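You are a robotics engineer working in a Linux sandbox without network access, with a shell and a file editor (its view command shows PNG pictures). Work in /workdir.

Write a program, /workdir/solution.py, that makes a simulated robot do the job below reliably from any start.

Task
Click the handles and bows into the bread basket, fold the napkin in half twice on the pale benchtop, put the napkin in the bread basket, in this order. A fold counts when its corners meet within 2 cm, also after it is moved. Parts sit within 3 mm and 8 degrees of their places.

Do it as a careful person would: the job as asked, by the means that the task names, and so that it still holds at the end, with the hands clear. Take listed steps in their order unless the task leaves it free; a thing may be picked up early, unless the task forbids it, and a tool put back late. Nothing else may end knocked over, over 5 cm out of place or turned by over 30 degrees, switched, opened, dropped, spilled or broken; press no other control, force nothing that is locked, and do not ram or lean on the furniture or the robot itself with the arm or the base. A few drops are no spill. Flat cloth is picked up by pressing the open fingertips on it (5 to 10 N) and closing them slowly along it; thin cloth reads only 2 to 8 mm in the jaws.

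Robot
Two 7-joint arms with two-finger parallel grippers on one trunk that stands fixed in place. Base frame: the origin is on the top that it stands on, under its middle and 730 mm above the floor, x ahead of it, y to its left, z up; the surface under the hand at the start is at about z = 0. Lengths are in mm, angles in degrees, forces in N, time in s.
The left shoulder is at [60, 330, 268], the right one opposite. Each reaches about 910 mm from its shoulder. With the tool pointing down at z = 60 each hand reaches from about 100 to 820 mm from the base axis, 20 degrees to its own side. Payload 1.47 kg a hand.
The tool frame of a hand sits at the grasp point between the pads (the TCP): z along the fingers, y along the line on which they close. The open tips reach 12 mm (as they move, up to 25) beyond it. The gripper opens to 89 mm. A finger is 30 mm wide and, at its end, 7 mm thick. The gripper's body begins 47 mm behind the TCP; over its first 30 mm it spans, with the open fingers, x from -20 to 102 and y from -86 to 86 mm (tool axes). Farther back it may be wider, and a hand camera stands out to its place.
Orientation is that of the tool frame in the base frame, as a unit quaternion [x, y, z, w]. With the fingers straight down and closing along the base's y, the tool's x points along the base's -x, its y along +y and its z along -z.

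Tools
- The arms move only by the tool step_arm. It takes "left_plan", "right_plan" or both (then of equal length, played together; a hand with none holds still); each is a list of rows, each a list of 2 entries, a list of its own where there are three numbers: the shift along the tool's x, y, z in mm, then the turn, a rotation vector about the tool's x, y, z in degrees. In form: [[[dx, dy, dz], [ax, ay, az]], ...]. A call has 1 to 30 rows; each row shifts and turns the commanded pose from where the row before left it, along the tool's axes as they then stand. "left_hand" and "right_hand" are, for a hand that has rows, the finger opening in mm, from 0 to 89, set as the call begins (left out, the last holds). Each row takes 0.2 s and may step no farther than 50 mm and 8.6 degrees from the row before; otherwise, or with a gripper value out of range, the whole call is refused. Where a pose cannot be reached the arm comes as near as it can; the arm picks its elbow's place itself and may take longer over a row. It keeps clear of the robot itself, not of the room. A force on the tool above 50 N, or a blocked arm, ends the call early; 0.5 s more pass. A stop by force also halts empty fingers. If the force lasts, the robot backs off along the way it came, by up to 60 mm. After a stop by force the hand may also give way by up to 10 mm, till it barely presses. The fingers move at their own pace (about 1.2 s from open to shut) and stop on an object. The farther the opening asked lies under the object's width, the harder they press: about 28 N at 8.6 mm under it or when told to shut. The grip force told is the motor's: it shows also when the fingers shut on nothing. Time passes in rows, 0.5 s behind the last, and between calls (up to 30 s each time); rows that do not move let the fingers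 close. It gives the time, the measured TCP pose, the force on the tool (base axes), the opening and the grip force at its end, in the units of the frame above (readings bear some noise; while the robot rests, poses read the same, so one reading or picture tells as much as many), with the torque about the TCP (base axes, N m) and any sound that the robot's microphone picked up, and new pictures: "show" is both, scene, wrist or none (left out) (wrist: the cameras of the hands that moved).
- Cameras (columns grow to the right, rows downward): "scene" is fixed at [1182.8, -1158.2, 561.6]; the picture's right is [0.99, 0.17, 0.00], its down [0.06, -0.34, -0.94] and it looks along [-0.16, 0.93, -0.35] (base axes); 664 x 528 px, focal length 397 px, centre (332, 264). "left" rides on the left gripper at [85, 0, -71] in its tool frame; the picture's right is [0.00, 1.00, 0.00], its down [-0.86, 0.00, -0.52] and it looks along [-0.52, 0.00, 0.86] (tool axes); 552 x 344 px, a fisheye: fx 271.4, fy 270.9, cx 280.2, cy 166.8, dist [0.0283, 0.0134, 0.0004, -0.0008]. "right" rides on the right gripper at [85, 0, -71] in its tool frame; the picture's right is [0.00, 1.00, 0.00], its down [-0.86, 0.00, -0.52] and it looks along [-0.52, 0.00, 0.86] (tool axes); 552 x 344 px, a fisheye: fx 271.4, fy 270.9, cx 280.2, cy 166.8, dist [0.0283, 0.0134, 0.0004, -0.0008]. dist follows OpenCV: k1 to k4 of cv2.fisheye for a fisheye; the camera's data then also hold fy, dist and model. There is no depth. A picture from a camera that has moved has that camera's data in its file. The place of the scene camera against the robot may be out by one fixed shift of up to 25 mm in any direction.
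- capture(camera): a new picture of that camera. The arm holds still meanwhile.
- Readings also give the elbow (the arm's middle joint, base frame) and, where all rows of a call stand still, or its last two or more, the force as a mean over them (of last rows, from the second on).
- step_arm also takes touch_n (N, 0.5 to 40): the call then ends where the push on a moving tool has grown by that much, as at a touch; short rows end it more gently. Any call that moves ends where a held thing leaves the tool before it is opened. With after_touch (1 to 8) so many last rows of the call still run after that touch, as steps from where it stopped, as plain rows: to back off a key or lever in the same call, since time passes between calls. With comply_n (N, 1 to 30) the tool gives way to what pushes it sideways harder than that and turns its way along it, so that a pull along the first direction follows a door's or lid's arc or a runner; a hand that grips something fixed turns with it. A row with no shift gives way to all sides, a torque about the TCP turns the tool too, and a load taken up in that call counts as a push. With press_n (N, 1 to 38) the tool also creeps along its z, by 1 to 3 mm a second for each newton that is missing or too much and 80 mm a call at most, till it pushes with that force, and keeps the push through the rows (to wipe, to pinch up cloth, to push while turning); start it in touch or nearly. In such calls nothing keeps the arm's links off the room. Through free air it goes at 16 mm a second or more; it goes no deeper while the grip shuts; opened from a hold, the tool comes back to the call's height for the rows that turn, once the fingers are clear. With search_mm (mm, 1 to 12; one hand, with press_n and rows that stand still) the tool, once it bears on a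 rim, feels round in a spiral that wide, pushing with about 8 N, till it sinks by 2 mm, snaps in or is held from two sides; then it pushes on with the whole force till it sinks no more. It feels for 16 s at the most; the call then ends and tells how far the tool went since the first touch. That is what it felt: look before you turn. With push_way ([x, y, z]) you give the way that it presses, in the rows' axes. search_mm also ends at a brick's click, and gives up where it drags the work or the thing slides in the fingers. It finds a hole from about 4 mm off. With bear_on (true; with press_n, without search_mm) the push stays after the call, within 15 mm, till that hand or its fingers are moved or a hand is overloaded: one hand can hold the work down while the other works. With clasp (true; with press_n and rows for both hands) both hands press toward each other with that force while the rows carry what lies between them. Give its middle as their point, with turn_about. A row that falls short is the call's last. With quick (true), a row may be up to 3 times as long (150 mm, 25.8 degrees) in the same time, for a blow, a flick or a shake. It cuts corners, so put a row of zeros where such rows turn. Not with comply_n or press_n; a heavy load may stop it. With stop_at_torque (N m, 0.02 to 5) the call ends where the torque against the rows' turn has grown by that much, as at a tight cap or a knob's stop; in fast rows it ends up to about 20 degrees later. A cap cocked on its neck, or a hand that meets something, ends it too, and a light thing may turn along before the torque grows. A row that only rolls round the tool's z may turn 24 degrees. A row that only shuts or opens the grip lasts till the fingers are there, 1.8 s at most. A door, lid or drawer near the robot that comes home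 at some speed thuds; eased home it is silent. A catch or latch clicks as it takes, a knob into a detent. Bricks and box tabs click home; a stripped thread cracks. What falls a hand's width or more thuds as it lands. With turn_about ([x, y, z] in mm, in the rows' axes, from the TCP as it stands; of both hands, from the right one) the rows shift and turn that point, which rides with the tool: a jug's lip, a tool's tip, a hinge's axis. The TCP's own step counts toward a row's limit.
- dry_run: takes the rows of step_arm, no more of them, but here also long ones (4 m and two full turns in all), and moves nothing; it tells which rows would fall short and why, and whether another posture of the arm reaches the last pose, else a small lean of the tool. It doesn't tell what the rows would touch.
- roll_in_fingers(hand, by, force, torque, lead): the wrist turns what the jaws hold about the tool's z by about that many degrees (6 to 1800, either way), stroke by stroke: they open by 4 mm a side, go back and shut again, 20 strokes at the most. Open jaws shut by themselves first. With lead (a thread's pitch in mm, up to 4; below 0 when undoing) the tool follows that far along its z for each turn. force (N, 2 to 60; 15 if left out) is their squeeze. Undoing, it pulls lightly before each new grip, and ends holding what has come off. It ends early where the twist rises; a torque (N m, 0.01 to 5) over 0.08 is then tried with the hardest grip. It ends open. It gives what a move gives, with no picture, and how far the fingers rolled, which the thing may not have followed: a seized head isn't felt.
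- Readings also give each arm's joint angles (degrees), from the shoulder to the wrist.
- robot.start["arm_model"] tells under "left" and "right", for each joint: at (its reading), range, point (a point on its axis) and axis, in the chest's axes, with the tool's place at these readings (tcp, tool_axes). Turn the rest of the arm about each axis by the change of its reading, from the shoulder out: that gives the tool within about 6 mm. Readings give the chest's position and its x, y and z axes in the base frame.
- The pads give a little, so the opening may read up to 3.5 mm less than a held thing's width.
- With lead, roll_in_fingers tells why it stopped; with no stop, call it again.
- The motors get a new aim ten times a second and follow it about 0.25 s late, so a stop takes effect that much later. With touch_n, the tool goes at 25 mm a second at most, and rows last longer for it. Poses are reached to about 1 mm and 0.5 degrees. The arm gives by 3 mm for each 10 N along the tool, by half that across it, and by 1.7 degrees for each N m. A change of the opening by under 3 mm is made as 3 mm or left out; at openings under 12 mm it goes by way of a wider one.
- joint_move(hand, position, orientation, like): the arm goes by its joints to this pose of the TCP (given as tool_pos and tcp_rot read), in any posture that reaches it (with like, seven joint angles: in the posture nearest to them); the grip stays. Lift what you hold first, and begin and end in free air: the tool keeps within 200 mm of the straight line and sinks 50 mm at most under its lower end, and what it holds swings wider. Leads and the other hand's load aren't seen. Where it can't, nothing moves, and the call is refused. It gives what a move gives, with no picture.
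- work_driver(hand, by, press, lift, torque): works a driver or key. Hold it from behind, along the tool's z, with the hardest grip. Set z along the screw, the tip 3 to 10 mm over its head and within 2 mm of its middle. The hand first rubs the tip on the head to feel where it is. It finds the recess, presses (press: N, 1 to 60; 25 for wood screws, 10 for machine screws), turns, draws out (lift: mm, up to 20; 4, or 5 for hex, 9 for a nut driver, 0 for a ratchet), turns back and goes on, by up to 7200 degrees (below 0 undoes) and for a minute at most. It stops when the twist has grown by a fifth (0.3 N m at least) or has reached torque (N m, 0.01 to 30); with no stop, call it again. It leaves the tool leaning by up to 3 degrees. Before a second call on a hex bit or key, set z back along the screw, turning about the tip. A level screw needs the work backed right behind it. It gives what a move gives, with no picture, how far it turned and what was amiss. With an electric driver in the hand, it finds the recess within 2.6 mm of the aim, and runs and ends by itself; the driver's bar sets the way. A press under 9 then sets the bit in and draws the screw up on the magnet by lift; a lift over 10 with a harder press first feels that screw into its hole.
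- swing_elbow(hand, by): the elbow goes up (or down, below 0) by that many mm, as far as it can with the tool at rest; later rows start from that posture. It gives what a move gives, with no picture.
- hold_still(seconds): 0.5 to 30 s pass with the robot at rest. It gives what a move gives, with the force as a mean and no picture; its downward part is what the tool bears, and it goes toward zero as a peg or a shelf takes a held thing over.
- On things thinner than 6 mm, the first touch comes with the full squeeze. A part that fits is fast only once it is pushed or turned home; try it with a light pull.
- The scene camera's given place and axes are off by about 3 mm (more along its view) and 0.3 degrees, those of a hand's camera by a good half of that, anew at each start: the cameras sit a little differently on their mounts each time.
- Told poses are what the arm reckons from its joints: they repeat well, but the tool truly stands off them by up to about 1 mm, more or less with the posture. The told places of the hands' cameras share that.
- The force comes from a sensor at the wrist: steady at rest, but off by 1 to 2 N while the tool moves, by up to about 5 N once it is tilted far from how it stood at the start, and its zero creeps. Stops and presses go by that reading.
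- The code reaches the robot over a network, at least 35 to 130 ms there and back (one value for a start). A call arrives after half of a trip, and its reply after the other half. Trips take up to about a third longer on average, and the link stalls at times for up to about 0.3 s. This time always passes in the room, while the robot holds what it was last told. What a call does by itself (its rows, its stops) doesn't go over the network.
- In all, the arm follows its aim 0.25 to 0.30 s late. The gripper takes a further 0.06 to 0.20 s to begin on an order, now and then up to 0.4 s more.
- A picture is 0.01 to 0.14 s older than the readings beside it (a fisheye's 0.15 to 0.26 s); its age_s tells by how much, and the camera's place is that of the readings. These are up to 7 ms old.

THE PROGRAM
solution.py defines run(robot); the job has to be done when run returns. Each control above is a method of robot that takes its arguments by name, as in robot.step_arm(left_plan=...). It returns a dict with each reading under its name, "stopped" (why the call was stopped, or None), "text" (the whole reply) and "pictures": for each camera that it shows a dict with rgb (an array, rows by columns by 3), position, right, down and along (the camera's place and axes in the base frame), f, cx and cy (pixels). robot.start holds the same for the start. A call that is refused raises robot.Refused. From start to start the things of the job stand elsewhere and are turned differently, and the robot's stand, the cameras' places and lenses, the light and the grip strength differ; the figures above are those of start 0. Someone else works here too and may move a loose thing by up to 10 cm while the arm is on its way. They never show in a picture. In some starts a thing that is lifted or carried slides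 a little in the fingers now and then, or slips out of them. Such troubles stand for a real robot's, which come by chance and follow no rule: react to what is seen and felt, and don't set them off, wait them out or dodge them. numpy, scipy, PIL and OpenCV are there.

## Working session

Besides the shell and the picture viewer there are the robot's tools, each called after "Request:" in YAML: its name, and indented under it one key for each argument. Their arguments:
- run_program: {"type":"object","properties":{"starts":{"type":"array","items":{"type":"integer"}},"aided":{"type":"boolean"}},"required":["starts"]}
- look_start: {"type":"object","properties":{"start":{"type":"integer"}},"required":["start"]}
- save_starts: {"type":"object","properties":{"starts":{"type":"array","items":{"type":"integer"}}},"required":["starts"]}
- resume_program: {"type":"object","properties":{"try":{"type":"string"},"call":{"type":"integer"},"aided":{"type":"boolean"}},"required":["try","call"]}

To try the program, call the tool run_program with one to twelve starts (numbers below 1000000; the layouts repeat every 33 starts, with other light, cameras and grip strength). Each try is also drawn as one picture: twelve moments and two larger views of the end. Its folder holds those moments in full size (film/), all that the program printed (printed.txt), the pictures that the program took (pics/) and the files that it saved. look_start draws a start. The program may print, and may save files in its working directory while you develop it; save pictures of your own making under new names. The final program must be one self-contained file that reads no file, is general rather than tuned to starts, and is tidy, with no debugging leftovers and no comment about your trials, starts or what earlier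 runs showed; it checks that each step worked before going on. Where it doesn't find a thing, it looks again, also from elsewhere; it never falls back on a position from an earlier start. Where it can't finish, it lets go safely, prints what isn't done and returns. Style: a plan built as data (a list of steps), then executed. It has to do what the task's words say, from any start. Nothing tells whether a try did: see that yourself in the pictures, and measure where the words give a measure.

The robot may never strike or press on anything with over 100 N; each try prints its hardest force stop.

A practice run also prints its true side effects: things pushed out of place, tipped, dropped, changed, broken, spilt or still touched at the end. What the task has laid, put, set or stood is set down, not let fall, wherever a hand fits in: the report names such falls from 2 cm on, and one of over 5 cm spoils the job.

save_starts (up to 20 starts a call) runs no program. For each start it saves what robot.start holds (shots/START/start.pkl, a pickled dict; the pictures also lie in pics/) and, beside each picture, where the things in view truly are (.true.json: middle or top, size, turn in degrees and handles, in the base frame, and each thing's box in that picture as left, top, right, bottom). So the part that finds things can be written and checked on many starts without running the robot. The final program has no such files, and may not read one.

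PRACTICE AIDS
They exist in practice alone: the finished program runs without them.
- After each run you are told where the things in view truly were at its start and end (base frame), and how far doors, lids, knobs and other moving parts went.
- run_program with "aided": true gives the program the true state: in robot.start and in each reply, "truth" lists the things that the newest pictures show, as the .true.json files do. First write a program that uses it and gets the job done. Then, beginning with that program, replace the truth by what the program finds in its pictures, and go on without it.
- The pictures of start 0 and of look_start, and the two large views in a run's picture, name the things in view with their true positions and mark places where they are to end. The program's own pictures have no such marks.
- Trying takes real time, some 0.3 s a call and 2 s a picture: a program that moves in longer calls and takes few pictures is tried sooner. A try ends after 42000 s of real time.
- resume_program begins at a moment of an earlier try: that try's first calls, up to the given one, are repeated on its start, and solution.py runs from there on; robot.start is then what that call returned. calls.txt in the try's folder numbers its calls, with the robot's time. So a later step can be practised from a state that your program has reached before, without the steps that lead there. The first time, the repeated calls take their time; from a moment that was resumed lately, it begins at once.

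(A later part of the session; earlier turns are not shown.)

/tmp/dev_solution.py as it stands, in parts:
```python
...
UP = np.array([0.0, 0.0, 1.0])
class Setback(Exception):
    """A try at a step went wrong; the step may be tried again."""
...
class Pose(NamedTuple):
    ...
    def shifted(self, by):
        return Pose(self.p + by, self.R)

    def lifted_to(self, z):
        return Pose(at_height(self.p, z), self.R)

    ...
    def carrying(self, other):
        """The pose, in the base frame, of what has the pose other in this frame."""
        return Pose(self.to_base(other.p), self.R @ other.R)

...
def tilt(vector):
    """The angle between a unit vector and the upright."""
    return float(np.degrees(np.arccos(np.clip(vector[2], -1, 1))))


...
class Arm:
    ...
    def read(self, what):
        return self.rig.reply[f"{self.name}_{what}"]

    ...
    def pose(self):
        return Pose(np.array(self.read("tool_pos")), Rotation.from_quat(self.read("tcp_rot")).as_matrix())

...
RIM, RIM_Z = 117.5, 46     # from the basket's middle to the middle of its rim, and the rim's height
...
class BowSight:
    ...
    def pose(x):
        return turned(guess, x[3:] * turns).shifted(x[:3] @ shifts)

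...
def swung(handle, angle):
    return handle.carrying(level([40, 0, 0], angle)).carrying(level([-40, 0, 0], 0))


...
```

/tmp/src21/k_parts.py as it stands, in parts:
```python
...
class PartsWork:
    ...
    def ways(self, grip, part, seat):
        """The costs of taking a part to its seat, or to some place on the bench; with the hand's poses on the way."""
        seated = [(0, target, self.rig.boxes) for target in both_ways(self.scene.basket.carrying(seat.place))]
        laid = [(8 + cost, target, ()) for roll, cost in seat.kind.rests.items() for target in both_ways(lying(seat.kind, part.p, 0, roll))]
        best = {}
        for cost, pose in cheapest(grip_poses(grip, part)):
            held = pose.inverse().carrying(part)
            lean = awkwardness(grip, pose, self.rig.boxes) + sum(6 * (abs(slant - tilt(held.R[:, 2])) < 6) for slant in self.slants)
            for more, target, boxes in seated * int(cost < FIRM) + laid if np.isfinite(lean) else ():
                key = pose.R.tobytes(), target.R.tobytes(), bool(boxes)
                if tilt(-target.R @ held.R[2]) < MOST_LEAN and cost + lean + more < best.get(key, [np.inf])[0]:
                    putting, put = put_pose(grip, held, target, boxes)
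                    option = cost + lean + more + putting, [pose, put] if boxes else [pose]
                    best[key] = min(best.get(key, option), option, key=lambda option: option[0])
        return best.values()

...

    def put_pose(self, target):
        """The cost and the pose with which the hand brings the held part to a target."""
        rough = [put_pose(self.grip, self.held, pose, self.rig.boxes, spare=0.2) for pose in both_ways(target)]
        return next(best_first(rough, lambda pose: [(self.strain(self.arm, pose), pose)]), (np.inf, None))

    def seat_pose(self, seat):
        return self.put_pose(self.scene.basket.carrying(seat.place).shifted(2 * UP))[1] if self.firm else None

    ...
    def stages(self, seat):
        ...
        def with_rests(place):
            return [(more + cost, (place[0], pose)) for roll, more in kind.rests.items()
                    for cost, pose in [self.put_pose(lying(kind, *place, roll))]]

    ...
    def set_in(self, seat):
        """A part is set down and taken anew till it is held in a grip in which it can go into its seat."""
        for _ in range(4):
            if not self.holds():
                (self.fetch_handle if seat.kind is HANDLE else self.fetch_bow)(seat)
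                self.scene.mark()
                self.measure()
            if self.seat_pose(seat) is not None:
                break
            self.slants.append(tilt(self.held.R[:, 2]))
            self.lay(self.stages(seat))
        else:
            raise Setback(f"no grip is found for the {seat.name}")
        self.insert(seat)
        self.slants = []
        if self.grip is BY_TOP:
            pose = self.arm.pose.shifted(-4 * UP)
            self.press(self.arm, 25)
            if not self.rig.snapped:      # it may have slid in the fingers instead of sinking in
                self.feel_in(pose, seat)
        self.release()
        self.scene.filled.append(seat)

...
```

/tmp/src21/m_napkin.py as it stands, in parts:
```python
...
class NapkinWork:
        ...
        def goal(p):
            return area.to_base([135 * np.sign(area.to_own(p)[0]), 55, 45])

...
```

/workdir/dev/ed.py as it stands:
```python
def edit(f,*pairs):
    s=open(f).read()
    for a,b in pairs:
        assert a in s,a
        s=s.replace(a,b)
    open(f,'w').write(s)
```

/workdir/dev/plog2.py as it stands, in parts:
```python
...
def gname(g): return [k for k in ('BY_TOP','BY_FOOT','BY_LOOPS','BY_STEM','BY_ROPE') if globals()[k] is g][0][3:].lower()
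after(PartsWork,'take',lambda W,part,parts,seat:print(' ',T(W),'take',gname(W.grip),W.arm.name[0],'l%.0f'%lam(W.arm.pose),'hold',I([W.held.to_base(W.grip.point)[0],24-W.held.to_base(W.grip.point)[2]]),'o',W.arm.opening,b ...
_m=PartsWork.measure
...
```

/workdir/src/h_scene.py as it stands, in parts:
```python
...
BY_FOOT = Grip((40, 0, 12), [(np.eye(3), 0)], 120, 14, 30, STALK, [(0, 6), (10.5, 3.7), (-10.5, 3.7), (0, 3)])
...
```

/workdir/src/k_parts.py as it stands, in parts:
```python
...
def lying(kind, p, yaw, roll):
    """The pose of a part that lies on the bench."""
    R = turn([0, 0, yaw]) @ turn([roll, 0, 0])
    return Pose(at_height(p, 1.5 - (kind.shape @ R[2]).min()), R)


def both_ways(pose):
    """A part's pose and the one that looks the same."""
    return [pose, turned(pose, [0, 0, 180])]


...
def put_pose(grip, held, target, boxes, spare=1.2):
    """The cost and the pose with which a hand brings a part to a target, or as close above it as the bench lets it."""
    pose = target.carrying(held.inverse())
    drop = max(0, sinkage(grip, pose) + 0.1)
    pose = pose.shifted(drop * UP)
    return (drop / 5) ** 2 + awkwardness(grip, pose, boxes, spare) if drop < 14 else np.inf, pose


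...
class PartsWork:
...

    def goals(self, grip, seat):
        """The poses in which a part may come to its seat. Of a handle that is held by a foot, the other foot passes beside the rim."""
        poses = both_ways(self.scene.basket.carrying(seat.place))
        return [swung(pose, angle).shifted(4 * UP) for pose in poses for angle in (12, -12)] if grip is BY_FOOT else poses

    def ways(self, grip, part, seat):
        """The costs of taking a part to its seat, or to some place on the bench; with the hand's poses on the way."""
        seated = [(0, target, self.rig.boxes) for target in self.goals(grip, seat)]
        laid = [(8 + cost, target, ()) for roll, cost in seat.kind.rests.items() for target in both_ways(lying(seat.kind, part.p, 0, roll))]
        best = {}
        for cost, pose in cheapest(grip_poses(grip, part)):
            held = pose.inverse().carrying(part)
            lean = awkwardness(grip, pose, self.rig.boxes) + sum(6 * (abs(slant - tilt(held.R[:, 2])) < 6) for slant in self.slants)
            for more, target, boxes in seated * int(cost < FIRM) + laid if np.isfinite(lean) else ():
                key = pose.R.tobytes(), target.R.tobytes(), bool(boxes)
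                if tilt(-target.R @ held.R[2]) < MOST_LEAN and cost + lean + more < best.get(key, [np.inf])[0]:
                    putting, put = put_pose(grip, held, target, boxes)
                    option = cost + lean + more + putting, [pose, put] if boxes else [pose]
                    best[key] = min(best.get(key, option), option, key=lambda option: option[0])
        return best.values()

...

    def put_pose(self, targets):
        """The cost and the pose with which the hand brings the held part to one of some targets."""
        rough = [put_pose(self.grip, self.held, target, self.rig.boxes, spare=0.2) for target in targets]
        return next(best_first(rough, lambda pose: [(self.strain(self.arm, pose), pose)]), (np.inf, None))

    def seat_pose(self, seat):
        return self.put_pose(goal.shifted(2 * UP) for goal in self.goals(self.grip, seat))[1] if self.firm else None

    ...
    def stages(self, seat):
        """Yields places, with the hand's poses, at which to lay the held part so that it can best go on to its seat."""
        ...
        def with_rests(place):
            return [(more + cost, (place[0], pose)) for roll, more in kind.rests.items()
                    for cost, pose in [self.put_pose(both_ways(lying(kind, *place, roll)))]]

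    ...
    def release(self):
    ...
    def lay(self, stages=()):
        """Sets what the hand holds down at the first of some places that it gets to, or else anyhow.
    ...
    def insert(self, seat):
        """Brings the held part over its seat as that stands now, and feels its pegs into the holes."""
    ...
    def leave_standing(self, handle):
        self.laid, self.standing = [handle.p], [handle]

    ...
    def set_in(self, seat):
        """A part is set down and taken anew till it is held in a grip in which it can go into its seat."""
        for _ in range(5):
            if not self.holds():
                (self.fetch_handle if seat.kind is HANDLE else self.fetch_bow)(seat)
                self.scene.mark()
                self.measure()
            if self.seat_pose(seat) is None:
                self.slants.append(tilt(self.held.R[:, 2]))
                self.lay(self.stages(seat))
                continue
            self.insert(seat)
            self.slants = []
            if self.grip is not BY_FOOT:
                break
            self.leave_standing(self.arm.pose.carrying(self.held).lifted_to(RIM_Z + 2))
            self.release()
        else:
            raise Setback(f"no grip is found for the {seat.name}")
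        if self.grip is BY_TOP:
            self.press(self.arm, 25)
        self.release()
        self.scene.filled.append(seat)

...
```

```bash
cd /workdir && cat > /tmp/e.py <<'E'
exec(open('/workdir/dev/ed.py').read())
edit('src/k_parts.py',
('''    def goals(self, grip, seat):
        """The poses in which a part may come to its seat. Of a handle that is held by a foot, the other foot passes beside the rim."""
        poses = both_ways(self.scene.basket.carrying(seat.place))
        return [swung(pose, angle).shifted(4 * UP) for pose in poses for angle in (12, -12)] if grip is BY_FOOT else poses

''',''),
('for target in self.goals(grip, seat)]','for target in both_ways(self.scene.basket.carrying(seat.place))]'),
('''    def put_pose(self, targets):
        """The cost and the pose with which the hand brings the held part to one of some targets."""
        rough = [put_pose(self.grip, self.held, target, self.rig.boxes, spare=0.2) for target in targets]''',
'''    def put_pose(self, target):
        """The cost and the pose with which the hand brings the held part to a target."""
        rough = [put_pose(self.grip, self.held, pose, self.rig.boxes, spare=0.2) for pose in both_ways(target)]'''),
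('self.put_pose(goal.shifted(2 * UP) for goal in self.goals(self.grip, seat))[1]','self.put_pose(self.scene.basket.carrying(seat.place).shifted(2 * UP))[1]'),
('self.put_pose(both_ways(lying(kind, *place, roll)))','self.put_pose(lying(kind, *place, roll))'),
('''            if self.seat_pose(seat) is None:
                self.slants.append(tilt(self.held.R[:, 2]))
                self.lay(self.stages(seat))
                continue
            self.insert(seat)
            self.slants = []
            if self.grip is not BY_FOOT:
                break
            self.leave_standing(self.arm.pose.carrying(self.held).lifted_to(RIM_Z + 2))
            self.release()
        else:
            raise Setback(f"no grip is found for the {seat.name}")
''','''            if self.seat_pose(seat) is not None:
                break
            self.slants.append(tilt(self.held.R[:, 2]))
            self.lay(self.stages(seat))
        else:
            raise Setback(f"no grip is found for the {seat.name}")
        self.insert(seat)
        self.slants = []
'''))
E
python3 /tmp/e.py; sed -i "s/lambda W,part,parts,seat:print/lambda W,part,parts,seat,wider=0:print/" dev/plog2.py; diff /tmp/src21/k_parts.py src/k_parts.py | grep -c '^[<>]'; cat src/m_napkin.py
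```

```text
86
# ---------------------------------------------------------------- handling the napkin

NARROW_PINCH = 32         # takes the top layer
WIDE_PINCH = 58           # takes all layers
PLEAT = 1.4, 13           # what the jaws read on a pleat, at least and at most
NESTED = 3.5, 6           # the same on two pleats, one right inside the other
INSET = 16                # of a pinch at a corner: from one hem ...
LIP = 25                  # ... and from the hem that its ridge runs along
BROAD_LIP = 52            # leaves the corner flat, and a cuff that is heavy enough to fall open again
HEM_SPAN = 280            # between two hands that hold the ends of a hem
LONGEST_SPAN = 350
OPEN, TANGLED = 0.68, 0.28     # shares of its area that the napkin covers: at least, when it lies open, and at most, when tangled
# Ways of the hands, as depths from the bench's edge and heights. Drawn over the edge, a hem can't tuck under.
LAYING_OUT = [(130, 300), (70, 380), (-25, 350), (-25, 230), (90, 195), (240, 115), (287, 50)]
DANGLING = [(130, 370), (60, 370), (60, 320), (220, 160), (310, 50)]
FOLDING = [(90, 200), (-25, 195), (-25, 132), (45, 118), (140, 52), (160, 36)]
# A way through the basket, as distances from its middle and heights.
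OVER_THE_RIM = [(-160, 215), (-160, 150), (-90, 135), (-10, 105), (35, 55), (52, 40)]


class OutOfReach(Setback):
    """No way was found to begin a move, and nothing has been touched."""


class Pinch(NamedTuple):
    p: np.ndarray
    ridge: float          # heading of the pleat; it forms best along the weave
    width: float = NARROW_PINCH

    def poses(self):
        return [Pose(at_height(self.p, tip_depth(self.width)), pointing(self.ridge + flip)) for flip in (0, 180)]


class Hold(NamedTuple):
    """How the napkin hangs between both hands."""
    facings: dict         # of the hands' cameras, from the bench's length
    span: float


def tilted(pose, vector):
    """The pose turned about the shut fingertips."""
    tip = pose.to_base([0, 0, tip_depth(0)])
    return Pose(tip + turn(vector) @ (pose.p - tip), turn(vector) @ pose.R)


class NapkinWork:
    """Spreads the napkin, folds it twice and lays it in the basket."""

    def __init__(self, scene):
        self.scene, self.rig = scene, scene.rig
        self.left, self.right = self.rig.arms
        self.cloth = self.hem = None
        self.loose = None                      # once it is folded: the heading of its loose corners
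        self.made = []                         # the moves toward opening it, since it was last folded or shaken out
        self.spent = []                        # where the last hand let go while the other held on

    @property
    def free_arms(self):
        return [arm for arm in self.rig.arms if not arm.stays]

    @property
    def keeper(self):
        return next((arm for arm in self.rig.arms if arm.stays), None)

    def look(self, distance=420, shifts=in_a_row(-100, 0, 100)):
        """Finds the napkin as it lies now, with a hand that doesn't hold it; gives the views."""
        for place in self.scene.places(self.scene.napkin_at):
            with contextlib.suppress(Setback):
                views, target = [], place
                for _ in range(3):
                    views += self.rig.look(target, distance, shifts, self.free_arms)
                    self.cloth = Cloth(views, level(place, self.scene.yaw))
                    self.scene.napkin_at = place = at_height(self.cloth.middle, 0)
                    if self.keeper or not len(self.cloth.cut):
                        break
                    target = at_height(place + self.cloth.cut[len(self.cloth.cut) // 2], 0) / 2
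                return views
            if self.keeper:
                break
        raise Setback("the napkin is nowhere to be seen")

    def find_corners(self):
        """Looks at the napkin, and once more at each tip in front that fewer than two views show."""
        views, area = self.look(), self.scene.area
        if self.keeper and self.cloth.cover > OPEN:
            return []
        for tip in self.cloth.tips():
            patch = Plan(level(tip, 0), (40, 40), 10).points
            if area.to_own(tip)[1] < area.to_own(self.cloth.middle)[1] and sum(view.shows(patch) for view in views) < 2:
                with contextlib.suppress(Setback):
                    views += self.rig.look(tip, 330, in_a_row(-60, 60), self.free_arms)
        self.cloth = Cloth(views, self.cloth.plan.frame)
        return agreeing(views, self.cloth.plan.frame)

    # ---- pinching

    def gather(self, grips, width, to=0, push=7):
        """Presses the open fingertips on the cloth, draws them together and eases off."""
        rig = self.rig
        rig.play({arm: [STILL] for arm in grips}, opening=width)
        rig.glide_all({arm: [pose.lifted_to(tip_depth(width) - 8)] for arm, pose in grips.items()}, stride=5, touch_n=4)
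        rig.play({arm: [STILL] * 4 for arm in grips}, press_n=push)
        rig.play({arm: [STILL] * 2 for arm in grips}, opening=to, press_n=push)
        rig.glide_all({arm: [pose.lifted_to(arm.pose.p[2] + 7 + 0.3 * push)] for arm, pose in grips.items()})

    def pinch(self, arm, pose, width):
        for wider in (0, 8, 16):
            self.rig.reach(arm, pose.shifted(35 * UP), opening=width + wider)
            self.gather({arm: pose}, width + wider)
            if PLEAT[0] <= arm.opening < PLEAT[1]:
                return
            self.let_go([arm], width, rise=20)
        raise Setback("the fingers did not get hold of the napkin")

    def pinch_both_layers(self, grips):
        """A pleat that is first gathered loosely takes the lower layer up with it."""
        self.gather(grips, 40, to=14)
        self.gather(grips, 44)

    def carry(self, paths, stride=22, **options):
        stopped = self.rig.glide_all(paths, stride=stride, **options)
        if min(arm.opening for arm in paths) < EMPTY:
            raise Setback("the napkin has left the fingers")
        if stopped and "touch_n" not in options:
            raise Setback(f"the napkin could not be carried: {stopped}")

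    def let_go(self, arms, opening=34, rise=70):
        for _ in range(3):
            self.rig.play({arm: [STILL] * 2 for arm in arms}, opening=opening)
            if min(arm.opening for arm in arms) > opening - 6:
                break
            self.rig.glide_all({arm: [arm.pose.shifted(8 * UP)] for arm in arms})
        self.rig.glide_all({arm: [arm.pose.shifted(-rise * arm.pose.R[:, 2])] for arm in arms}, stride=20)
        for arm in arms:
            arm.stays = False

    def put_down(self):
        """Gets the empty hands out of the way, lays whatever hangs from the fingers on the bench and lets go."""
        rig, area = self.rig, self.scene.area
        for arm in rig.arms:
            arm.stays = EMPTY < arm.opening < 15
        for arm in rig.arms:
            with contextlib.suppress(Setback):
                rig.park(arm)
        holding = [arm for arm in rig.arms if arm.stays]
        if holding:
            aside, depth, z = area.to_own(np.mean([arm.pose.p for arm in holding], 0))
            if z > 140 or depth < 20:
                self.scene.napkin_at = area.to_base([0, 160, 0])
                shift = area.R @ [np.clip(aside, -90, 90) - aside, 240 - depth, 0]
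                rig.glide_all({arm: [arm.pose.lifted_to(max(z, 240)), arm.pose.shifted(shift / 2).lifted_to(220)] for arm in holding}, stride=22)
                rig.glide_all({arm: [self.clear(arm.pose.shifted(shift / 2).lifted_to(60))] for arm in holding}, stride=5, touch_n=12)
            self.let_go(holding)

    def clear(self, pose):
        """The pose, raised till the hand touches nothing that stands on the bench."""
        return pose if self.fits([pose], 36) else self.clear(pose.shifted(8 * UP))

    def fits(self, poses, opening):
        """Whether the hand touches nothing in these poses but the bench or the basket's floor."""
        poses = [pose.lifted_to(max(pose.p[2], 35)) if self.scene.basket_gap(pose.p) < 0 else pose for pose in poses]
        return all(room(pose, opening, self.rig.boxes) > 5 for pose in poses)

    # ---- with one hand

    def take_single(self, pinches, route):
        """Takes the napkin at the handiest of some pinches, given with their costs; route yields ways on, with theirs."""
        def ways(pinch):
            for arm, pose in itertools.product(self.rig.arms, pinch.poses()):
                if self.fits([pose], pinch.width) and np.isfinite(arm.strain(pose)):
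                    yield from cheapest((cost + arm.strain(pose.lifted_to(LOW_TRAVEL_Z), pose, *onward), (arm, pinch, pose, onward))
                                        for cost, onward in route(arm, pose) if self.fits(between(pose, *onward), 30))[:1]

        for _, (arm, pinch, pose, onward) in best_first(pinches, ways):
            if self.rig.try_travel(arm, pose, *onward):
                self.pinch(arm, pose, pinch.width)
                return arm, onward
        raise OutOfReach("no hand can take the napkin where it lies")

    def draw_out(self, ends):
        """Draws a bundle by its nearest end to where both hands get at it, no part of it past the bench's edge, and holds on."""
        area = self.scene.area
        front = area.to_own(self.cloth.outline)[:, 1].min()

        def route(arm, pose):
            depth = max(50, area.to_own(pose.p)[1] - front + 25)
            for (cost, aside), twist in itertools.product(enumerate((125, 70)), (0, 45, -45)):
                end = Pose(area.to_base([aside * arm.side, depth, 50]), turn([0, 0, twist]) @ pose.R)
                yield 2 * cost + abs(twist) / 45, [pose.lifted_to(65), end]

        pinches = [(area.to_own(end.p)[1] / 25 + end.doubt / 3, end.pinch(self.cloth.middle)) for end in ends]
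        arm, onward = self.take_single(pinches, route)
        self.carry({arm: onward})
        self.scene.napkin_at = onward[1].p + 150 * unit(onward[0].p - onward[1].p)
        arm.stays, self.spent = True, []

    def draw_aside(self, corners):
        """Draws the open napkin by a front corner, away from what keeps a hand off the other one."""
        area = self.scene.area

        def goal(p):
            return area.to_base([135 * np.sign(area.to_own(p)[0]), 55, 45])

        pinches = [corner_pinch(corner, corner.p - np.sign(area.to_own(corner.p)[0]) * area.R[:, 0])
                   for corner in corners if corner.score > 0.94 and area.to_own(corner.p)[1] < 90]
        pinches = [(-apart(pinch.p, goal(pinch.p)) / 5, pinch) for pinch in pinches if abs(area.to_own(pinch.p)[0]) < 115]
        arm, onward = self.take_single(pinches, lambda arm, pose: [(0, [pose.lifted_to(45), Pose(goal(pose.p), pose.R)])])
        self.lay({arm: onward}, 1)

    def dangle(self, ends):
        """Hangs the napkin from its top layer alone, so that tangles fall out, draws it out on the bench and holds on."""
        def route(arm, pose):
            facing = heading(-pose.R[:, 0]) - self.scene.yaw
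            for span, twist in itertools.product((200, 40), (0, 90, -90)):
                yield (200 - span) / 100 + abs(twist) / 45, [pose.lifted_to(300), *self.track(arm, facing + twist, -span / 2, DANGLING[:3]),
                                                             *self.track(arm, facing + twist, span, DANGLING[3:])]

        def cost(end):
            return end.doubt if self.loose is None else abs(wrap(heading(end.p - self.cloth.middle) - self.loose)) / 10

        pinches = [(cost(end), end.pinch(self.cloth.middle, deeper=25)) for end in ends]
        arm, onward = self.take_single(pinches + [(15, self.cloth.pinch_near(self.cloth.middle))], route)
        self.loose, self.made, self.scene.napkin_at = None, [], self.scene.area.to_base([0, 170, 0])
        self.carry({arm: onward}, stride=18)
        arm.stays, self.spent = True, []

    # ---- with both hands

    def eased(self, arm, pose, axis):
        """The pose, leant about an axis as far as eases the arm; upright where the fingertips are near the bench."""
        leant = {lean: tilted(pose, lean * axis) for lean in (range(-45, 46, 15) if pose.p[2] > 40 else [0])}
        return next(best_first([(2 + (lean / 28) ** 2, lean) for lean in leant],
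                               lambda lean: [(min(arm.strain(leant[lean]), 1e3) - 2, leant[lean])]))[1]

    def track(self, arm, facing, span, stops):
        """A hand's poses through some depths and heights over the work area."""
        area = self.scene.area
        poses = [area.carrying(Pose(np.array([arm.side * span / 2, depth, z]), pointing(facing))) for depth, z in stops]
        return [self.clear(self.eased(arm, pose, area.R[:, 0])) for pose in poses]

    def abreast(self, hold, stops):
        return {arm: self.track(arm, hold.facings[arm], hold.span, stops) for arm in self.rig.arms}

    def ways_abreast(self, grips, stops, wrings):
        """Yields the costs, paths and holds with which both hands can go from some grips through some stops."""
        arms = self.rig.arms
        left, right = (grips[arm][0].p for arm in arms)
        twist, span, middle = wrap(self.scene.yaw - heading(left - right)), apart(left, right), (left + right) / 2
        centre, halfway = at_height((middle + self.scene.area.to_base([0, stops[0][0], 0])) / 2, 0), turn([0, 0, twist / 2])

        def ways(option):
            arm, pose, wring = option
            facing = 90 * round(wrap(heading(-pose.R[:, 0]) + twist - self.scene.yaw) / 90) + wring
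            path = [pose, pose.lifted_to(LOW_TRAVEL_Z), Pose(centre + halfway @ at_height(pose.p - middle, 200), halfway @ pose.R),
                    *self.track(arm, facing, span - abs(wring) / 6, stops[:1]), *self.track(arm, facing, max(span, 260), stops[1:])]
            return [(arm.strain(*path), (abs(wring) / 20, path, facing))]

        options = [[(abs(wring) / 20, (arm, pose, wring)) for pose in grips[arm] for wring in wrings
                    if self.fits([pose], NARROW_PINCH) and np.isfinite(arm.strain(pose))] for arm in arms]
        if abs(twist) < 135 and all(options):
            for pair in itertools.product(*(itertools.islice(best_first(some, ways), 2) for some in options)):
                costs, paths, facings = zip(*(found for _, found in pair))
                yield sum(costs) + self.rig.strain(dict(zip(arms, paths))), dict(zip(arms, paths)), Hold(dict(zip(arms, facings)), span)

    def take_pair(self, choices, stops, wrings=(0,)):
        """Takes the napkin with both hands and lifts it. Each choice gives a cost and the pinches of the hands that are free."""
        rig = self.rig

        def ways(pinches):
            self.left.stays = self.right.stays = False
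            grips = {arm: pinches[arm].poses() if arm in pinches else [arm.pose] for arm in rig.arms}
            return [(cost, (paths, hold, pinches)) for cost, paths, hold in self.ways_abreast(grips, stops, wrings) if cost < 30]

        def stand_over(arm, path):
            arm.stays = False
< truncated lines 277-328 >
        self.put_down()

    def hang_by_pair(self, pairs):
        """The hand with the thinner pleat holds on."""
        self.hang([(cost, dict(zip(self.rig.arms, pair))) for cost, pair in pairs])
        self.hand_over(max(self.rig.arms, key=lambda arm: arm.opening))

    def hang_by_side(self, pairs):
        """A cuff along a side falls out only once that side hangs down."""
        self.hang_by_pair([(cost, (a, b)) for cost, (a, b) in pairs if abs(wrap(heading(a.p - b.p) - self.scene.yaw, 180)) > 50])

    def hang_on(self, pinches):
        keeper = self.keeper
        self.hang([(cost, {self.rig.other(keeper): pinch}) for cost, pinch in pinches])
        self.hand_over(keeper)

    def hand_over(self, giver):
        self.spent = [giver.pose.p]
        self.let_go([giver], 45)
        self.rig.other(giver).stays = True

    # ---- steps

    def next_moves(self, corners):
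        """The moves that may open the napkin further as it lies, the best first, each with its arguments."""
        cover, ends = self.cloth.cover, loose_ends(self.cloth, corners, self.scene.area)
        hangs = [move for move in self.made if move in (self.hang_by_hem, self.hang_by_pair, self.hang_by_side, self.hang_on)]
        is_open = cover > OPEN
        stuck = len(hangs) >= (12 if is_open else 6 if cover > TANGLED else 1)
        if self.keeper:
            return [(self.hang_on, [] if is_open or stuck else next_pinches(ends, self.keeper.pose.p, self.spent)), (self.put_down,)]
        neighbours, others = pinch_pairs(ends, is_open)
        if stuck:
            moves = []
        elif is_open:
            promising = self.hem and (flat_behind(self.cloth, self.hem) or hangs[-1:] != [self.hang_by_hem])
            moves = [(promising, self.hang_by_hem, self.hem),
                     (self.draw_aside not in self.made[-2:], self.draw_aside, corners),
                     (len(hangs) > 2 and {self.hang_on, self.hang_by_side}.isdisjoint(hangs[-2:]), self.hang_by_side, neighbours),
                     (self.hem, self.hang_by_hem, self.hem),
                     (True, self.hang_by_pair, neighbours + others)]
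        elif self.loose is not None:
            loose = self.loose_corners()
            moves = [(self.scene.basket_gap(self.cloth.middle) > 0, self.hang_by_hem if len(loose) == 2 else self.peel, loose)]
        else:
            moves = [(True, self.hang_by_pair, neighbours),
                     (self.draw_out not in self.made[-2:], self.draw_out, ends),
                     (True, self.hang_by_pair, others)]
        return [move for fitting, *move in moves if fitting] + [(self.dangle, ends)]

    def spread(self):
        """Hangs the napkin from corner after corner, till it has hung from a straight hem and shows the opposite one straight."""
        self.scene.forget_heap()
        self.rig.flip_cost = 6
        for _ in range(12):
            corners = self.find_corners()
            self.hem = front_hem(self.cloth, corners, self.scene.yaw) if self.cloth.cover > OPEN else None
            straight = [move == self.hang_by_hem for move in [None] + self.made]
            if self.hem and flat_behind(self.cloth, self.hem) and all(straight[-1 if is_neat(self.hem) else -3:]):
                return
            for move, *arguments in self.next_moves(corners):
                with contextlib.suppress(OutOfReach):
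                    move(*arguments)
                    self.made.append(move)
                    break
            else:
                break
        self.hem = None

    def check_spread(self):
        if not self.hem:
            raise Setback("the napkin would not open out")

    def fold(self, hold):
        """Draws the line that the napkin hangs from taut, so that the halves fall flat together, and lays them on their side."""
        self.scene.napkin_at = self.scene.area.to_base([0, 95, 0])
        self.lay(self.abreast(self.draw_taut(hold, FOLDING[0], hold.span + 16, stride=1), FOLDING[1:]), 2)

    def fold_once(self):
        """Lifts the napkin by the ends of its centre line."""
        self.made = []
        ends = [self.cloth.centre_line_end(*corners) for corners in (self.hem, self.hem[::-1])]
        pinches = [Pinch(p, heading(ends[0] - ends[1])) for p in ends]
        hold = self.take_pair([(0, dict(zip(self.rig.arms, pinches)))], FOLDING)
        self.loose = self.scene.yaw - 90
        self.fold(hold)

    def way_across(self, middle, span, front, wring):
        """How both hands come to a line across the strip, lift it by that and turn abreast; with the hold that they then have.

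        The hand behind turns by the wring less than the line does, for its wrist may not get round."""
        paths, facings = {}, {arm: 90 + 90 * arm.side - front.side * wring * (arm is not front) for arm in self.rig.arms}
        hold = Hold(facings, span - wring / 6)
        for arm, side in ((front, -1), (self.rig.other(front), 1)):
            pose = middle.carrying(Pose(np.array([0, side * span / 2, tip_depth(40)]), pointing(-90 * side)))
            halfway = Pose(turned(middle, [0, 0, 45 * front.side]).to_base([0, side * hold.span / 2, 200]),
                           turn([0, 0, front.side * (45 - wring / 2 * (side > 0))]) @ pose.R)
            paths[arm] = [pose.shifted(100 * arm.side * middle.R[:, 0] + 20 * pose.R[:, 0]).lifted_to(LOW_TRAVEL_Z), pose.lifted_to(85), pose,
                          pose.lifted_to(195), halfway, *self.track(arm, facings[arm], hold.span, FOLDING)]
        return paths, hold

    def stand_across(self, middle, span):
        """Brings both hands to either side of a line across the strip; gives the one in front, a way on for both and their hold."""
        rig = self.rig

        def ways(option):
            paths, hold = self.way_across(middle, span, *option)
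            return [(rig.strain(paths), (option[0], paths, hold))]

        options = [(wring / 15, (front, wring)) for front in rig.arms for wring in (0, 30, 45, 60, 75, 90)]
        for _, (front, paths, hold) in itertools.islice(best_first(options, ways), 6):
            with contextlib.suppress(Setback):
                if rig.try_travel(front, paths[front][0], onward=paths[front]):
                    rig.reach(front, paths[front][0])
                    rig.swing_to(rig.other(front), *paths[rig.other(front)])
                    if rig.can_glide(paths):
                        return front, paths, hold
        raise OutOfReach("the two hands do not get at the strip")

    def smooth(self, middle):
        """Presses the shut fingers on the strip to both sides of a pleat and draws that out."""
        rig = self.rig

        def poses(aside, z):
            return {arm: [Pose(middle.to_base([arm.side * aside, 0, z or arm.pose.p[2]]), arm.pose.R)] for arm in rig.arms}

        rig.glide_all({arm: [arm.pose.shifted(92 * arm.side * middle.R[:, 0])] + pose for arm, pose in poses(92, 45).items()}, opening=0)
        rig.glide_all(poses(92, tip_depth(0) - 8), stride=5, touch_n=4)
        rig.play({arm: [STILL] * 4 for arm in rig.arms}, press_n=4)
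        rig.glide_all(poses(144, None), stride=10, press_n=4)
        rig.glide_all(poses(144, LOW_TRAVEL_Z))

    def fold_again(self):
        """The same across the middle of the strip, once the hand at the hems feels both layers."""
        rig = self.rig
        for _ in range(5):
            strip, size = self.cloth.rectangle(self.scene.yaw)
            hems, crease = (self.cloth.halfway(strip.to_base([0, side * (size[1] / 2 - 25), 0]), heading(strip.R[:, 0])) for side in (-1, 1))
            middle = level(at_height((hems + crease) / 2, 0), heading(crease - hems) - 90)
            front, paths, hold = self.stand_across(middle, size[1] - 23)
            rig.glide_all({arm: [path[1], path[2].lifted_to(45)] for arm, path in paths.items()}, opening=40)
            self.pinch_both_layers({arm: path[2] for arm, path in paths.items()})
            if self.has_both_layers(front):
                break
            self.let_go(rig.arms, rise=45)
            self.smooth(middle)
            self.check_strip()
        else:
            raise Setback("the fingers did not get hold of both layers")
        self.carry({arm: path[3:6] for arm, path in paths.items()}, stride=15)
        self.loose = self.scene.yaw - 90 + 45 * front.side
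        self.fold(hold)
        rig.glide_all({arm: [arm.pose.shifted(60 * arm.side * self.scene.area.R[:, 0]).lifted_to(LOW_TRAVEL_Z)] for arm in paths})

    def has_both_layers(self, front):
        return NESTED[0] <= front.opening < NESTED[1] and self.rig.other(front).opening < NESTED[1]

    def put_in_basket(self):
        """Takes the folded napkin by its last fold and draws it into the basket over the front rim."""
        self.scene.find_basket()
        self.look(330, in_a_row(-60, 60))
        square, size = self.cloth.rectangle(self.scene.yaw + 90)
        line = self.scene.basket.carrying(level([0, 0, 0], 90))
        pinch = Pinch(square.to_base([size[0] / 2 - 27, 0, 0]), heading(square.R[:, 1]), WIDE_PINCH)

        def route(arm, pose):
            grip = Pose(np.zeros(3), square.R.T @ pose.R)
            yield 0, [pose.lifted_to(190), *(line.carrying(grip.shifted([x, 0, z] - 15 * grip.R[:, 0])) for x, z in OVER_THE_RIM)]

        arm, onward = self.take_single([(0, pinch)], route)
        self.scene.napkin_at = line.p
        self.lay({arm: onward}, 3)

    def lay(self, paths, pause):
        """Carries the hanging napkin along some paths, lets it come to rest after some of their poses, and lets go."""
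        self.carry({arm: path[:pause] for arm, path in paths.items()}, stride=15)
        self.rig.play({arm: [STILL] * 3 for arm in paths})
        self.carry({arm: path[pause:] for arm, path in paths.items()}, stride=15)
        self.let_go(list(paths))

    def loose_corners(self):
        """Of the rectangle that the folded napkin fills; the left one first."""
        frame, size = self.cloth.rectangle(self.scene.yaw)
        outward = [np.array([x, y, 0]) for x in (1, -1) for y in (-1, 1)]
        return [Corner(frame.to_base(out * at_height(size, 0) / 2), heading(-frame.R @ out), 0, 1)
                for out in outward if unit(frame.R @ out) @ way(self.loose) > 0.6]

    def check_shape(self, length):
        """Makes sure that the napkin lies as a full rectangle: a layer out of line enlarges it or leaves a notch at the loose corners."""
        self.look(330, in_a_row(-60, 60))
        size = self.cloth.rectangle(self.scene.yaw)[1]
        notch = max(apart(corner.p, self.cloth.outline).min() for corner in self.loose_corners())
        shares = size / [length, NAPKIN / 2]
        if shares.min() < 0.96 or shares.max() > 1.085 or notch > 11 or self.cloth.area < 0.88 * size.prod():
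            raise Setback(f"the layers do not lie in line: the napkin measures {size.round()}, with a notch of {notch:.0f}")

    def check_strip(self):
        self.check_shape(NAPKIN)

    def check_square(self):
        self.check_shape(NAPKIN / 2)

    def check_in_basket(self):
        self.scene.find_basket()
        self.check_square()
        if self.scene.basket_gap(self.cloth.outline).max() > -10:
            raise Setback("the napkin is not well inside the basket")


# ---------------------------------------------------------------- choosing where to take the napkin

class End(NamedTuple):
    """A corner of the napkin, or a tip of its outline that may hide one."""
    p: np.ndarray
    doubt: float
    corner: Corner = None
    tip_pinch: Pinch = None

    def pinch(self, toward, deeper=0):
        return corner_pinch(self.corner, toward, INSET + deeper, LIP + deeper) if self.corner else self.tip_pinch


def corner_pinch(corner, toward, inset=INSET, lip=LIP):
    """The pinch has its ridge along the hem that leads toward a place."""
    side = 1 if wrap(heading(toward - corner.p) - corner.inward) > 0 else -1
    along, inward = corner.inward + 45 * side, corner.inward - 45 * side
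    return Pinch(corner.p + inset * way(along) + lip * way(inward), along)


def loose_ends(cloth, corners, area):
    ends = [End(corner.p, 100 * max(0, 0.975 - corner.score), corner) for corner in corners[:4]]
    ends += [End(p, 9, None, cloth.pinch_near(p)) for p in cloth.tips() if all(apart(p, end.p) > 50 for end in ends)]
    return [end for end in ends if area.to_own(end.pinch(cloth.middle).p)[1] > 15]


def pinch_pairs(ends, is_open):
    """Pairs of pinches with their costs: those at what seem to be neighbouring corners, and the others.

    A bundle has opposite corners at its two ends, and their neighbours along its sides."""
    neighbours, others = [], []
    for a, b in itertools.permutations(ends, 2):
        alike = a.corner and b.corner and a.corner.parity == b.corner.parity
        least, most = (190, 335) if is_open else (110, 255)
        if apart(a.p, b.p) > least:
            (others if alike or apart(a.p, b.p) > most else neighbours).append((a.doubt + b.doubt, (a.pinch(b.p), b.pinch(a.p))))
    return neighbours, [(cost + 15, pair) for cost, pair in others]


def next_pinches(ends, held, spent):
    """Pinches, with their costs, for a hand to join the one that holds on.

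    After a hang, a corner lies free at the far end; a bundle that has been drawn out has them along its sides."""
    def cost(end):
        far = min(apart(end.p, p) for p in [held] + spent)
        if spent:
            return end.doubt + max(0, HEM_SPAN - far) / 15 if far > 80 and apart(end.p, held) > 160 else np.inf
        return end.doubt + 15 * (far > 235) if far > 110 else np.inf

    return [(cost(end), end.pinch(held)) for end in ends]


def front_hem(cloth, corners, yaw):
    """The left and the right corner, as seen from the bulk of the cloth, of the hem in front, if that lies straight."""
    for left, right in itertools.permutations(corners, 2):
        along = heading(left.p - right.p)
        if (abs(apart(left.p, right.p) - NAPKIN) < 24 and min(left.score, right.score) > 0.92
                and max(abs(wrap(left.inward - along - 135)), abs(wrap(right.inward - along - 45)), abs(wrap(along - yaw)) / 2) < 20
                and apart(np.linspace(left.p, right.p, 20)[:, None], cloth.outline).min(1).max() < 25):
            return left, right
    return None


def is_neat(hem):
    """Whether neither corner of a hem curls up."""
    left, right = hem
    return left.parity != right.parity and apart(left.p, right.p) > NAPKIN - 3 and min(left.score, right.score) > 0.95


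def flat_behind(cloth, hem):
    """Whether a good half of the napkin lies flat and whole behind a hem."""
    left, right = (corner.p for corner in hem)
    frame, half = level((left + right) / 2, heading(left - right)), apart(left, right) / 2
    rim = frame.to_base([(side * half, depth, 0) for side in (1, -1) for depth in range(0, 220, 20)] + [(x, 0, 0) for x in range(-120, 121, 40)])
    return cloth.cover > 0.8 and half > NAPKIN / 2 - 6 and apart(rim[:, None], cloth.outline).min(1).max() < 18
```

```bash
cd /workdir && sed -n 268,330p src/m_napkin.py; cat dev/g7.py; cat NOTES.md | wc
```

```text
        def ways(pinches):
            self.left.stays = self.right.stays = False
            grips = {arm: pinches[arm].poses() if arm in pinches else [arm.pose] for arm in rig.arms}
            return [(cost, (paths, hold, pinches)) for cost, paths, hold in self.ways_abreast(grips, stops, wrings) if cost < 30]

        def stand_over(arm, path):
            arm.stays = False
            arm.stays = any(rig.try_travel(arm, path[0].shifted(aside * arm.side * way(self.scene.yaw)).lifted_to(110), path[0].lifted_to(110),
                                           onward=path) for aside in (0, 70, 140))
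            if arm.stays:
                rig.reach(arm, path[0].lifted_to(110))
            return arm.stays

        keepers = [arm.stays for arm in rig.arms]
        for _, (paths, hold, pinches) in itertools.islice(best_first(choices, ways), 6):
            for order in itertools.permutations(sorted(pinches, key=lambda arm: arm.parked)):
                self.left.stays, self.right.stays = keepers
                if all(stand_over(arm, paths[arm]) for arm in order) and rig.can_glide({arm: path[:4] for arm, path in paths.items()}):
                    for arm in order:
                        self.pinch(arm, paths[arm][0], pinches[arm].width)
                    self.left.stays = self.right.stays = False
                    self.carry({arm: path[1:4] for arm, path in paths.items()}, stride=20)
                    return hold
        self.left.stays, self.right.stays = keepers
        raise OutOfReach("the two hands do not get at the napkin")

    def draw_taut(self, hold, stop, span, stride):
        """Draws the hands apart, to a span at the most, till the napkin pulls; gives the hold as it is then."""
        self.carry(self.abreast(hold._replace(span=span), [stop]), stride=stride, touch_n=4)
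        return hold._replace(span=(self.left.pose.p - self.right.pose.p) @ self.scene.area.R[:, 0])

    def hang(self, choices, lip=LIP):
        """Hangs the napkin taut between both hands and draws it onto the bench."""
        stops = [(depth - (lip - LIP) * (depth > 200), z) for depth, z in LAYING_OUT]
        hold = self.take_pair(choices, stops, wrings=(0, 90, -90))
        self.loose, self.scene.napkin_at = None, self.scene.area.to_base([0, 170, 0])
        hold = self.draw_taut(hold, stops[0], LONGEST_SPAN, stride=5)
        self.carry(self.abreast(hold._replace(span=hold.span - 6), stops[1:]))

    def hang_by_hem(self, hem):
        pinches = [corner_pinch(corner, other.p, INSET, BROAD_LIP) for corner, other in (hem, hem[::-1])]
        self.hang([(0, dict(zip(self.rig.arms, pinches)))], BROAD_LIP)
        self.let_go(self.rig.arms, 45)

    def peel(self, corners):
        """Lifts the top corner off the twice folded napkin, as one turns a page, and hangs it from that and the next."""
        area, (corner,) = self.scene.area, corners
        side = np.sign(area.R[:, 0] @ (corner.p - self.cloth.middle))
        pinch = corner_pinch(corner, corner.p - side * area.R[:, 0], INSET + 3, BROAD_LIP)

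        def route(arm, pose):
            end = Pose(at_height(pose.p + area.R @ [-120 * side, 90, 0], 70), turn([0, 0, 60 * side]) @ pose.R)
            return [(0, [pose.lifted_to(70), end])] if arm.side != side else []

        arm, onward = self.take_single([(0, pinch)], route)
        self.loose, arm.stays = None, True
        self.carry({arm: onward})
        with contextlib.suppress(OutOfReach):
            self.hang([(0, {self.rig.other(arm): pinch})], BROAD_LIP)
        self.put_down()

    def hang_by_pair(self, pairs):
def variants(N,seed):
    rig=N.rig; count=itertools.count(seed); rnd=np.random.default_rng(seed)
    def slow(grips):
        rig.play({arm:[STILL] for arm in grips},opening=46)
        rig.glide_all({arm:[pose.lifted_to(tip_depth(46)-8)] for arm,pose in grips.items()},stride=5,touch_n=4)
        rig.play({arm:[STILL]*4 for arm in grips},press_n=12)
        for w in (42,38,34,30,25,20,14,0): rig.play({arm:[STILL] for arm in grips},opening=w,press_n=12)
        rig.glide_all({arm:[pose.lifted_to(arm.pose.p[2]+11)] for arm,pose in grips.items()})
    V=dict(B=lambda g:(N.gather(g,40,to=14,push=15),N.gather(g,44,push=15)),C=lambda g:(N.gather(g,40,to=14,push=28),N.gather(g,44,push=28)),D=slow,
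           E=lambda g:N.gather(g,44,push=20),F=lambda g:N.gather(g,69,push=20),G=lambda g:(N.gather(g,64,to=30,push=12),N.gather(g,44,push=12)))
    def both(grips):
        v='BCDEFG'[next(count)%6]; V[v](grips); A,B=sorted(grips,key=lambda a:rig.bench.to_own(grips[a].p)[1]); print('  VAR',v,A.opening,B.opening,'t%.0f'%rig.reply['t'])
    N.pinch_both_layers=both
    def gate(front):
        a,b=front.opening,rig.other(front).opening; ok=1.4<b<6.5 and (3.5<=a<6.5 or 2.9<a<3.5 and rnd.random()<0.4); print('  GATE',ok); return ok
    N.has_both_layers=gate
def truegap(rig):
    for l in LOG[::-1]:
        t=find(l['truth'],'napkin')
        if t: return max(gaps(np.array(t[0]['own_corners'])))
@logged
def run(robot):
    global N_
    rig=Rig(robot); sc=Scene(rig); W=PartsWork(sc); N=N_=NapkinWork(sc); napkin_log(N); plan=make_plan(sc,W,N); LIMIT[0]=900
    try: execute(rig,plan[:6]); report(sc)
    except TimeoutError: print('PARTS TIMEOUT'); W.let_go()
    TAG[0]='v'; t0=rig.reply['t']; LIMIT[0]=t0+END; print('NAPKIN',t0,ints(rig.bench.to_own([a.base for a in rig.arms])))
    variants(N,int(round(abs(robot.start['left_tool_pos'][0])*10+robot.start['right_tool_pos'][0]*10)))
    spread,f1,f2,basket=plan[6:]
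    def check2():
        try: N.check_square(); ok=True
        except Setback as e: print('  check:',e); ok=False
        TAG[0]='corner'
        with contextlib.suppress(Setback): rig.look(N.loose_corners()[0].p+20*way(N.loose+180),200,CLOSE_UP)
        TAG[0]='v'; g=truegap(rig); print('  FOLD2',g,ok,'t%.0f n%d'%(rig.reply['t'],len(LOG)))
        if g>19 or rig.reply['t']-t0<TRANSFER: raise Setback('again')
    def check3():
        try: N.check_in_basket(); ok=True
        except Setback as e: print('  check:',e); ok=False
        TAG[0]='corner'
        with contextlib.suppress(Setback): rig.look(N.loose_corners()[0].p+20*way(N.loose+180),220,CLOSE_UP)
        TAG[0]='v'; print('  BASKET',truegap(rig),ok,'t%.0f n%d'%(rig.reply['t'],len(LOG))); raise Setback('again')
    print('LEFT',[s.goal for s in execute(rig,[spread,f1._replace(tries=30),f2._replace(check=check2,tries=30),basket._replace(check=check3,tries=9)])])
END,TRANSFER=1450,750
     47    1100    6490
```

```bash
cd /workdir && cat dev/nlog.py | cut -c1-330; for s in runs/121_start*; do echo $s $(grep -E "^(done|setback|FOLD2|BASKET)" $s/log.txt | grep -v "click in\|find the" | cut -c1-42 | sed 's/setback (\(.\{6\}\)[^)]*)/SB \1/; s/done: //; s/the napkin//' | tr '\n' '|'); done | cut -c1-420
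```

```text
def gaps(c):
    d=norm(c[:,None]-c); return d[np.triu_indices(4,1)].round().astype(int).tolist()
def wrapm(obj,name,after=None,before=None):
    f=getattr(obj,name)
    def g(*a,**k):
        if before: before(*a,**k)
        r=f(*a,**k)
        if after: after(r,*a,**k)
        return r
    setattr(obj,name,g)
def ints(x): return str(np.round(x).astype(int).tolist()).replace(' ','')
def napkin_log(N):
    rig=N.rig; G=globals()
    def tru():
        try: c=tc(rig); return f"t{rig.reply['t']:.0f} n{len(LOG)} "+ints(rig.bench.to_own(c))+' d'+ints(gaps(c))
        except IndexError: return 'not in truth'
    wrapm(N,'look',lambda r,*a: print('  NAP',tru(),'area %.2f'%(N.cloth.area/NAPKIN**2),'rect',ints(N.cloth.rectangle(N.scene.yaw)[1])))
    ag=G['agreeing']
    def lag(*a):
        cs=ag(*a); print('   seen',[(which(rig,c.p),round(float(c.score),2)) for c in cs],(h:=front_hem(N.cloth,cs,N.scene.yaw)) and (round(apart(h[0].p,h[1].p)),bool(is_neat(h)),bool(flat_behind(N.cloth,h)))); return cs
    G['agreeing']=lag
    wrapm(N,'gather',lambda r,g,w,to=0,push=7: print('   pinch',w,[(a.name[0],which(rig,p.p),ints(rig.bench.to_own(p.p)[:2]),a.opening) for a,p in g.items()]))
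    wrapm(N,'take_pair',lambda h,*k,**kw: print('   pair span %.0f'%h.span,list(h.facings.values()),[a.opening for a in rig.arms]))
    wrapm(N,'hang',lambda *k: print('   hung span %.0f'%apart(N.left.pose.p,N.right.pose.p),[a.opening for a in rig.arms],'t%.0f'%rig.reply['t']))
    for nm in('draw_out','draw_aside','dangle','hang_by_hem','hang_by_pair','hang_on','put_down','peel','hang_by_side','smooth'): wrapm(N,nm,lambda *k,nm=nm: print('   ==',nm))
    wrapm(N,'draw_taut',lambda h,h0,*k,**kw: print('   taut %.0f>%.0f'%(h0.span,h.span),[a.opening for a in rig.arms]))
    wrapm(N,'let_go',None,lambda arms,*k,**kw: print('   let go',[(a.name[0],a.opening,round(tilt(-a.pose.R[:,2]))) for a in arms]))
    def snap(tag,arm):
        rig.see(arm); print('   '+tag,tru())
    def lay(paths,pause):
        N.carry({arm: path[:pause] for arm, path in paths.items()}, stride=15)
        rig.play({arm: [STILL] * 3 for arm in paths}); snap('hanging',list(paths)[0])
        N.carry({arm: path[pause:] for arm, path in paths.items()}, stride=15); snap('landed',list(paths)[0])
        N.let_go(list(paths))
    N.lay=lay
class TimeUp(Exception): pass
def limit(rig,t):
    call=rig.call
    def c(control,**a):
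        if rig.reply['t']>t: raise TimeUp()
        return call(control,**a)
    rig.call=c
def lead(N):
    def both(grips):
        rig=N.rig; A,B=sorted(grips,key=lambda a:rig.bench.to_own(grips[a].p)[1])
        N.gather(grips,40,to=14)
        rig.play({B:[STILL]*4},press_n=7); rig.wait(B,1,opening=0,press_n=7); rig.glide(B,grips[B].lifted_to(44),stride=8)
        N.gather({A:grips[A]},44); print('   lead',B.opening)
    N.pinch_both_layers=both
def lenient(step):
    def check():
        try: step.check()
        except Setback as e:
            print('  check:',e)
            if 'measures' in str(e) and step.goal.endswith('half') and max(N_.cloth.rectangle(N_.scene.yaw)[1]-[340,195])>0: raise
    return step._replace(check=check)
runs/121_start112 spread |SB fold t: the two|spread |SB fold t: the two|spread |SB fold t: the two|spread |SB fold t: the two|spread |SB fold t: the two|spread |SB fold t: the two|spread |SB fold t: the two|spread |SB fold t: the two|spread |SB fold t: the two|spread |SB fold t: the two|spread |
runs/121_start125 spread |fold in half|SB fold i: the layer|spread |fold in half|SB fold i: again|spread |fold in half|fold it in half again|SB lay it: again|
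runs/121_start129 spread |fold in half|SB fold i: the napki|SB spread: ha|SB spread: the left hand|SB spread: the left hand|SB spread: the left hand|SB spread: the left hand|
runs/121_start136 spread |fold in half|SB fold i: the layer|SB spread: ha|spread |fold in half|
runs/121_start146 spread |fold in half|SB fold i: again|spread |fold in half|SB fold i: the napki|SB spread: co|spread |
runs/121_start149 spread |fold in half|SB fold i: the layer|SB spread: the fingers d|SB spread: is|spread |SB fold t: the lay|spread |fold in half|SB fold i: again|
runs/121_start150 SB spread: wo|SB spread: is|spread |fold in half|SB fold i: the layer|
runs/121_start152 spread |fold in half|SB fold i: the layer|SB spread: the fingers d|SB spread: ha|SB spread: wo|
runs/121_start155 SB spread: wo|spread |fold in half|SB fold i: the two h|spread |fold in half|SB fold i: the two h|spread |fold in half|SB fold i: the two h|
runs/121_start158 spread |fold in half|SB fold i: the two h|spread |fold in half|SB fold i: the two h|spread |
runs/121_start160 SB spread: wo|SB spread: wo|spread |fold in half|
runs/121_start163 spread |fold in half|SB fold i: again|spread |fold in half|SB fold i: the two h|spread |fold in half|SB fold i: again|spread |fold in half|
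```

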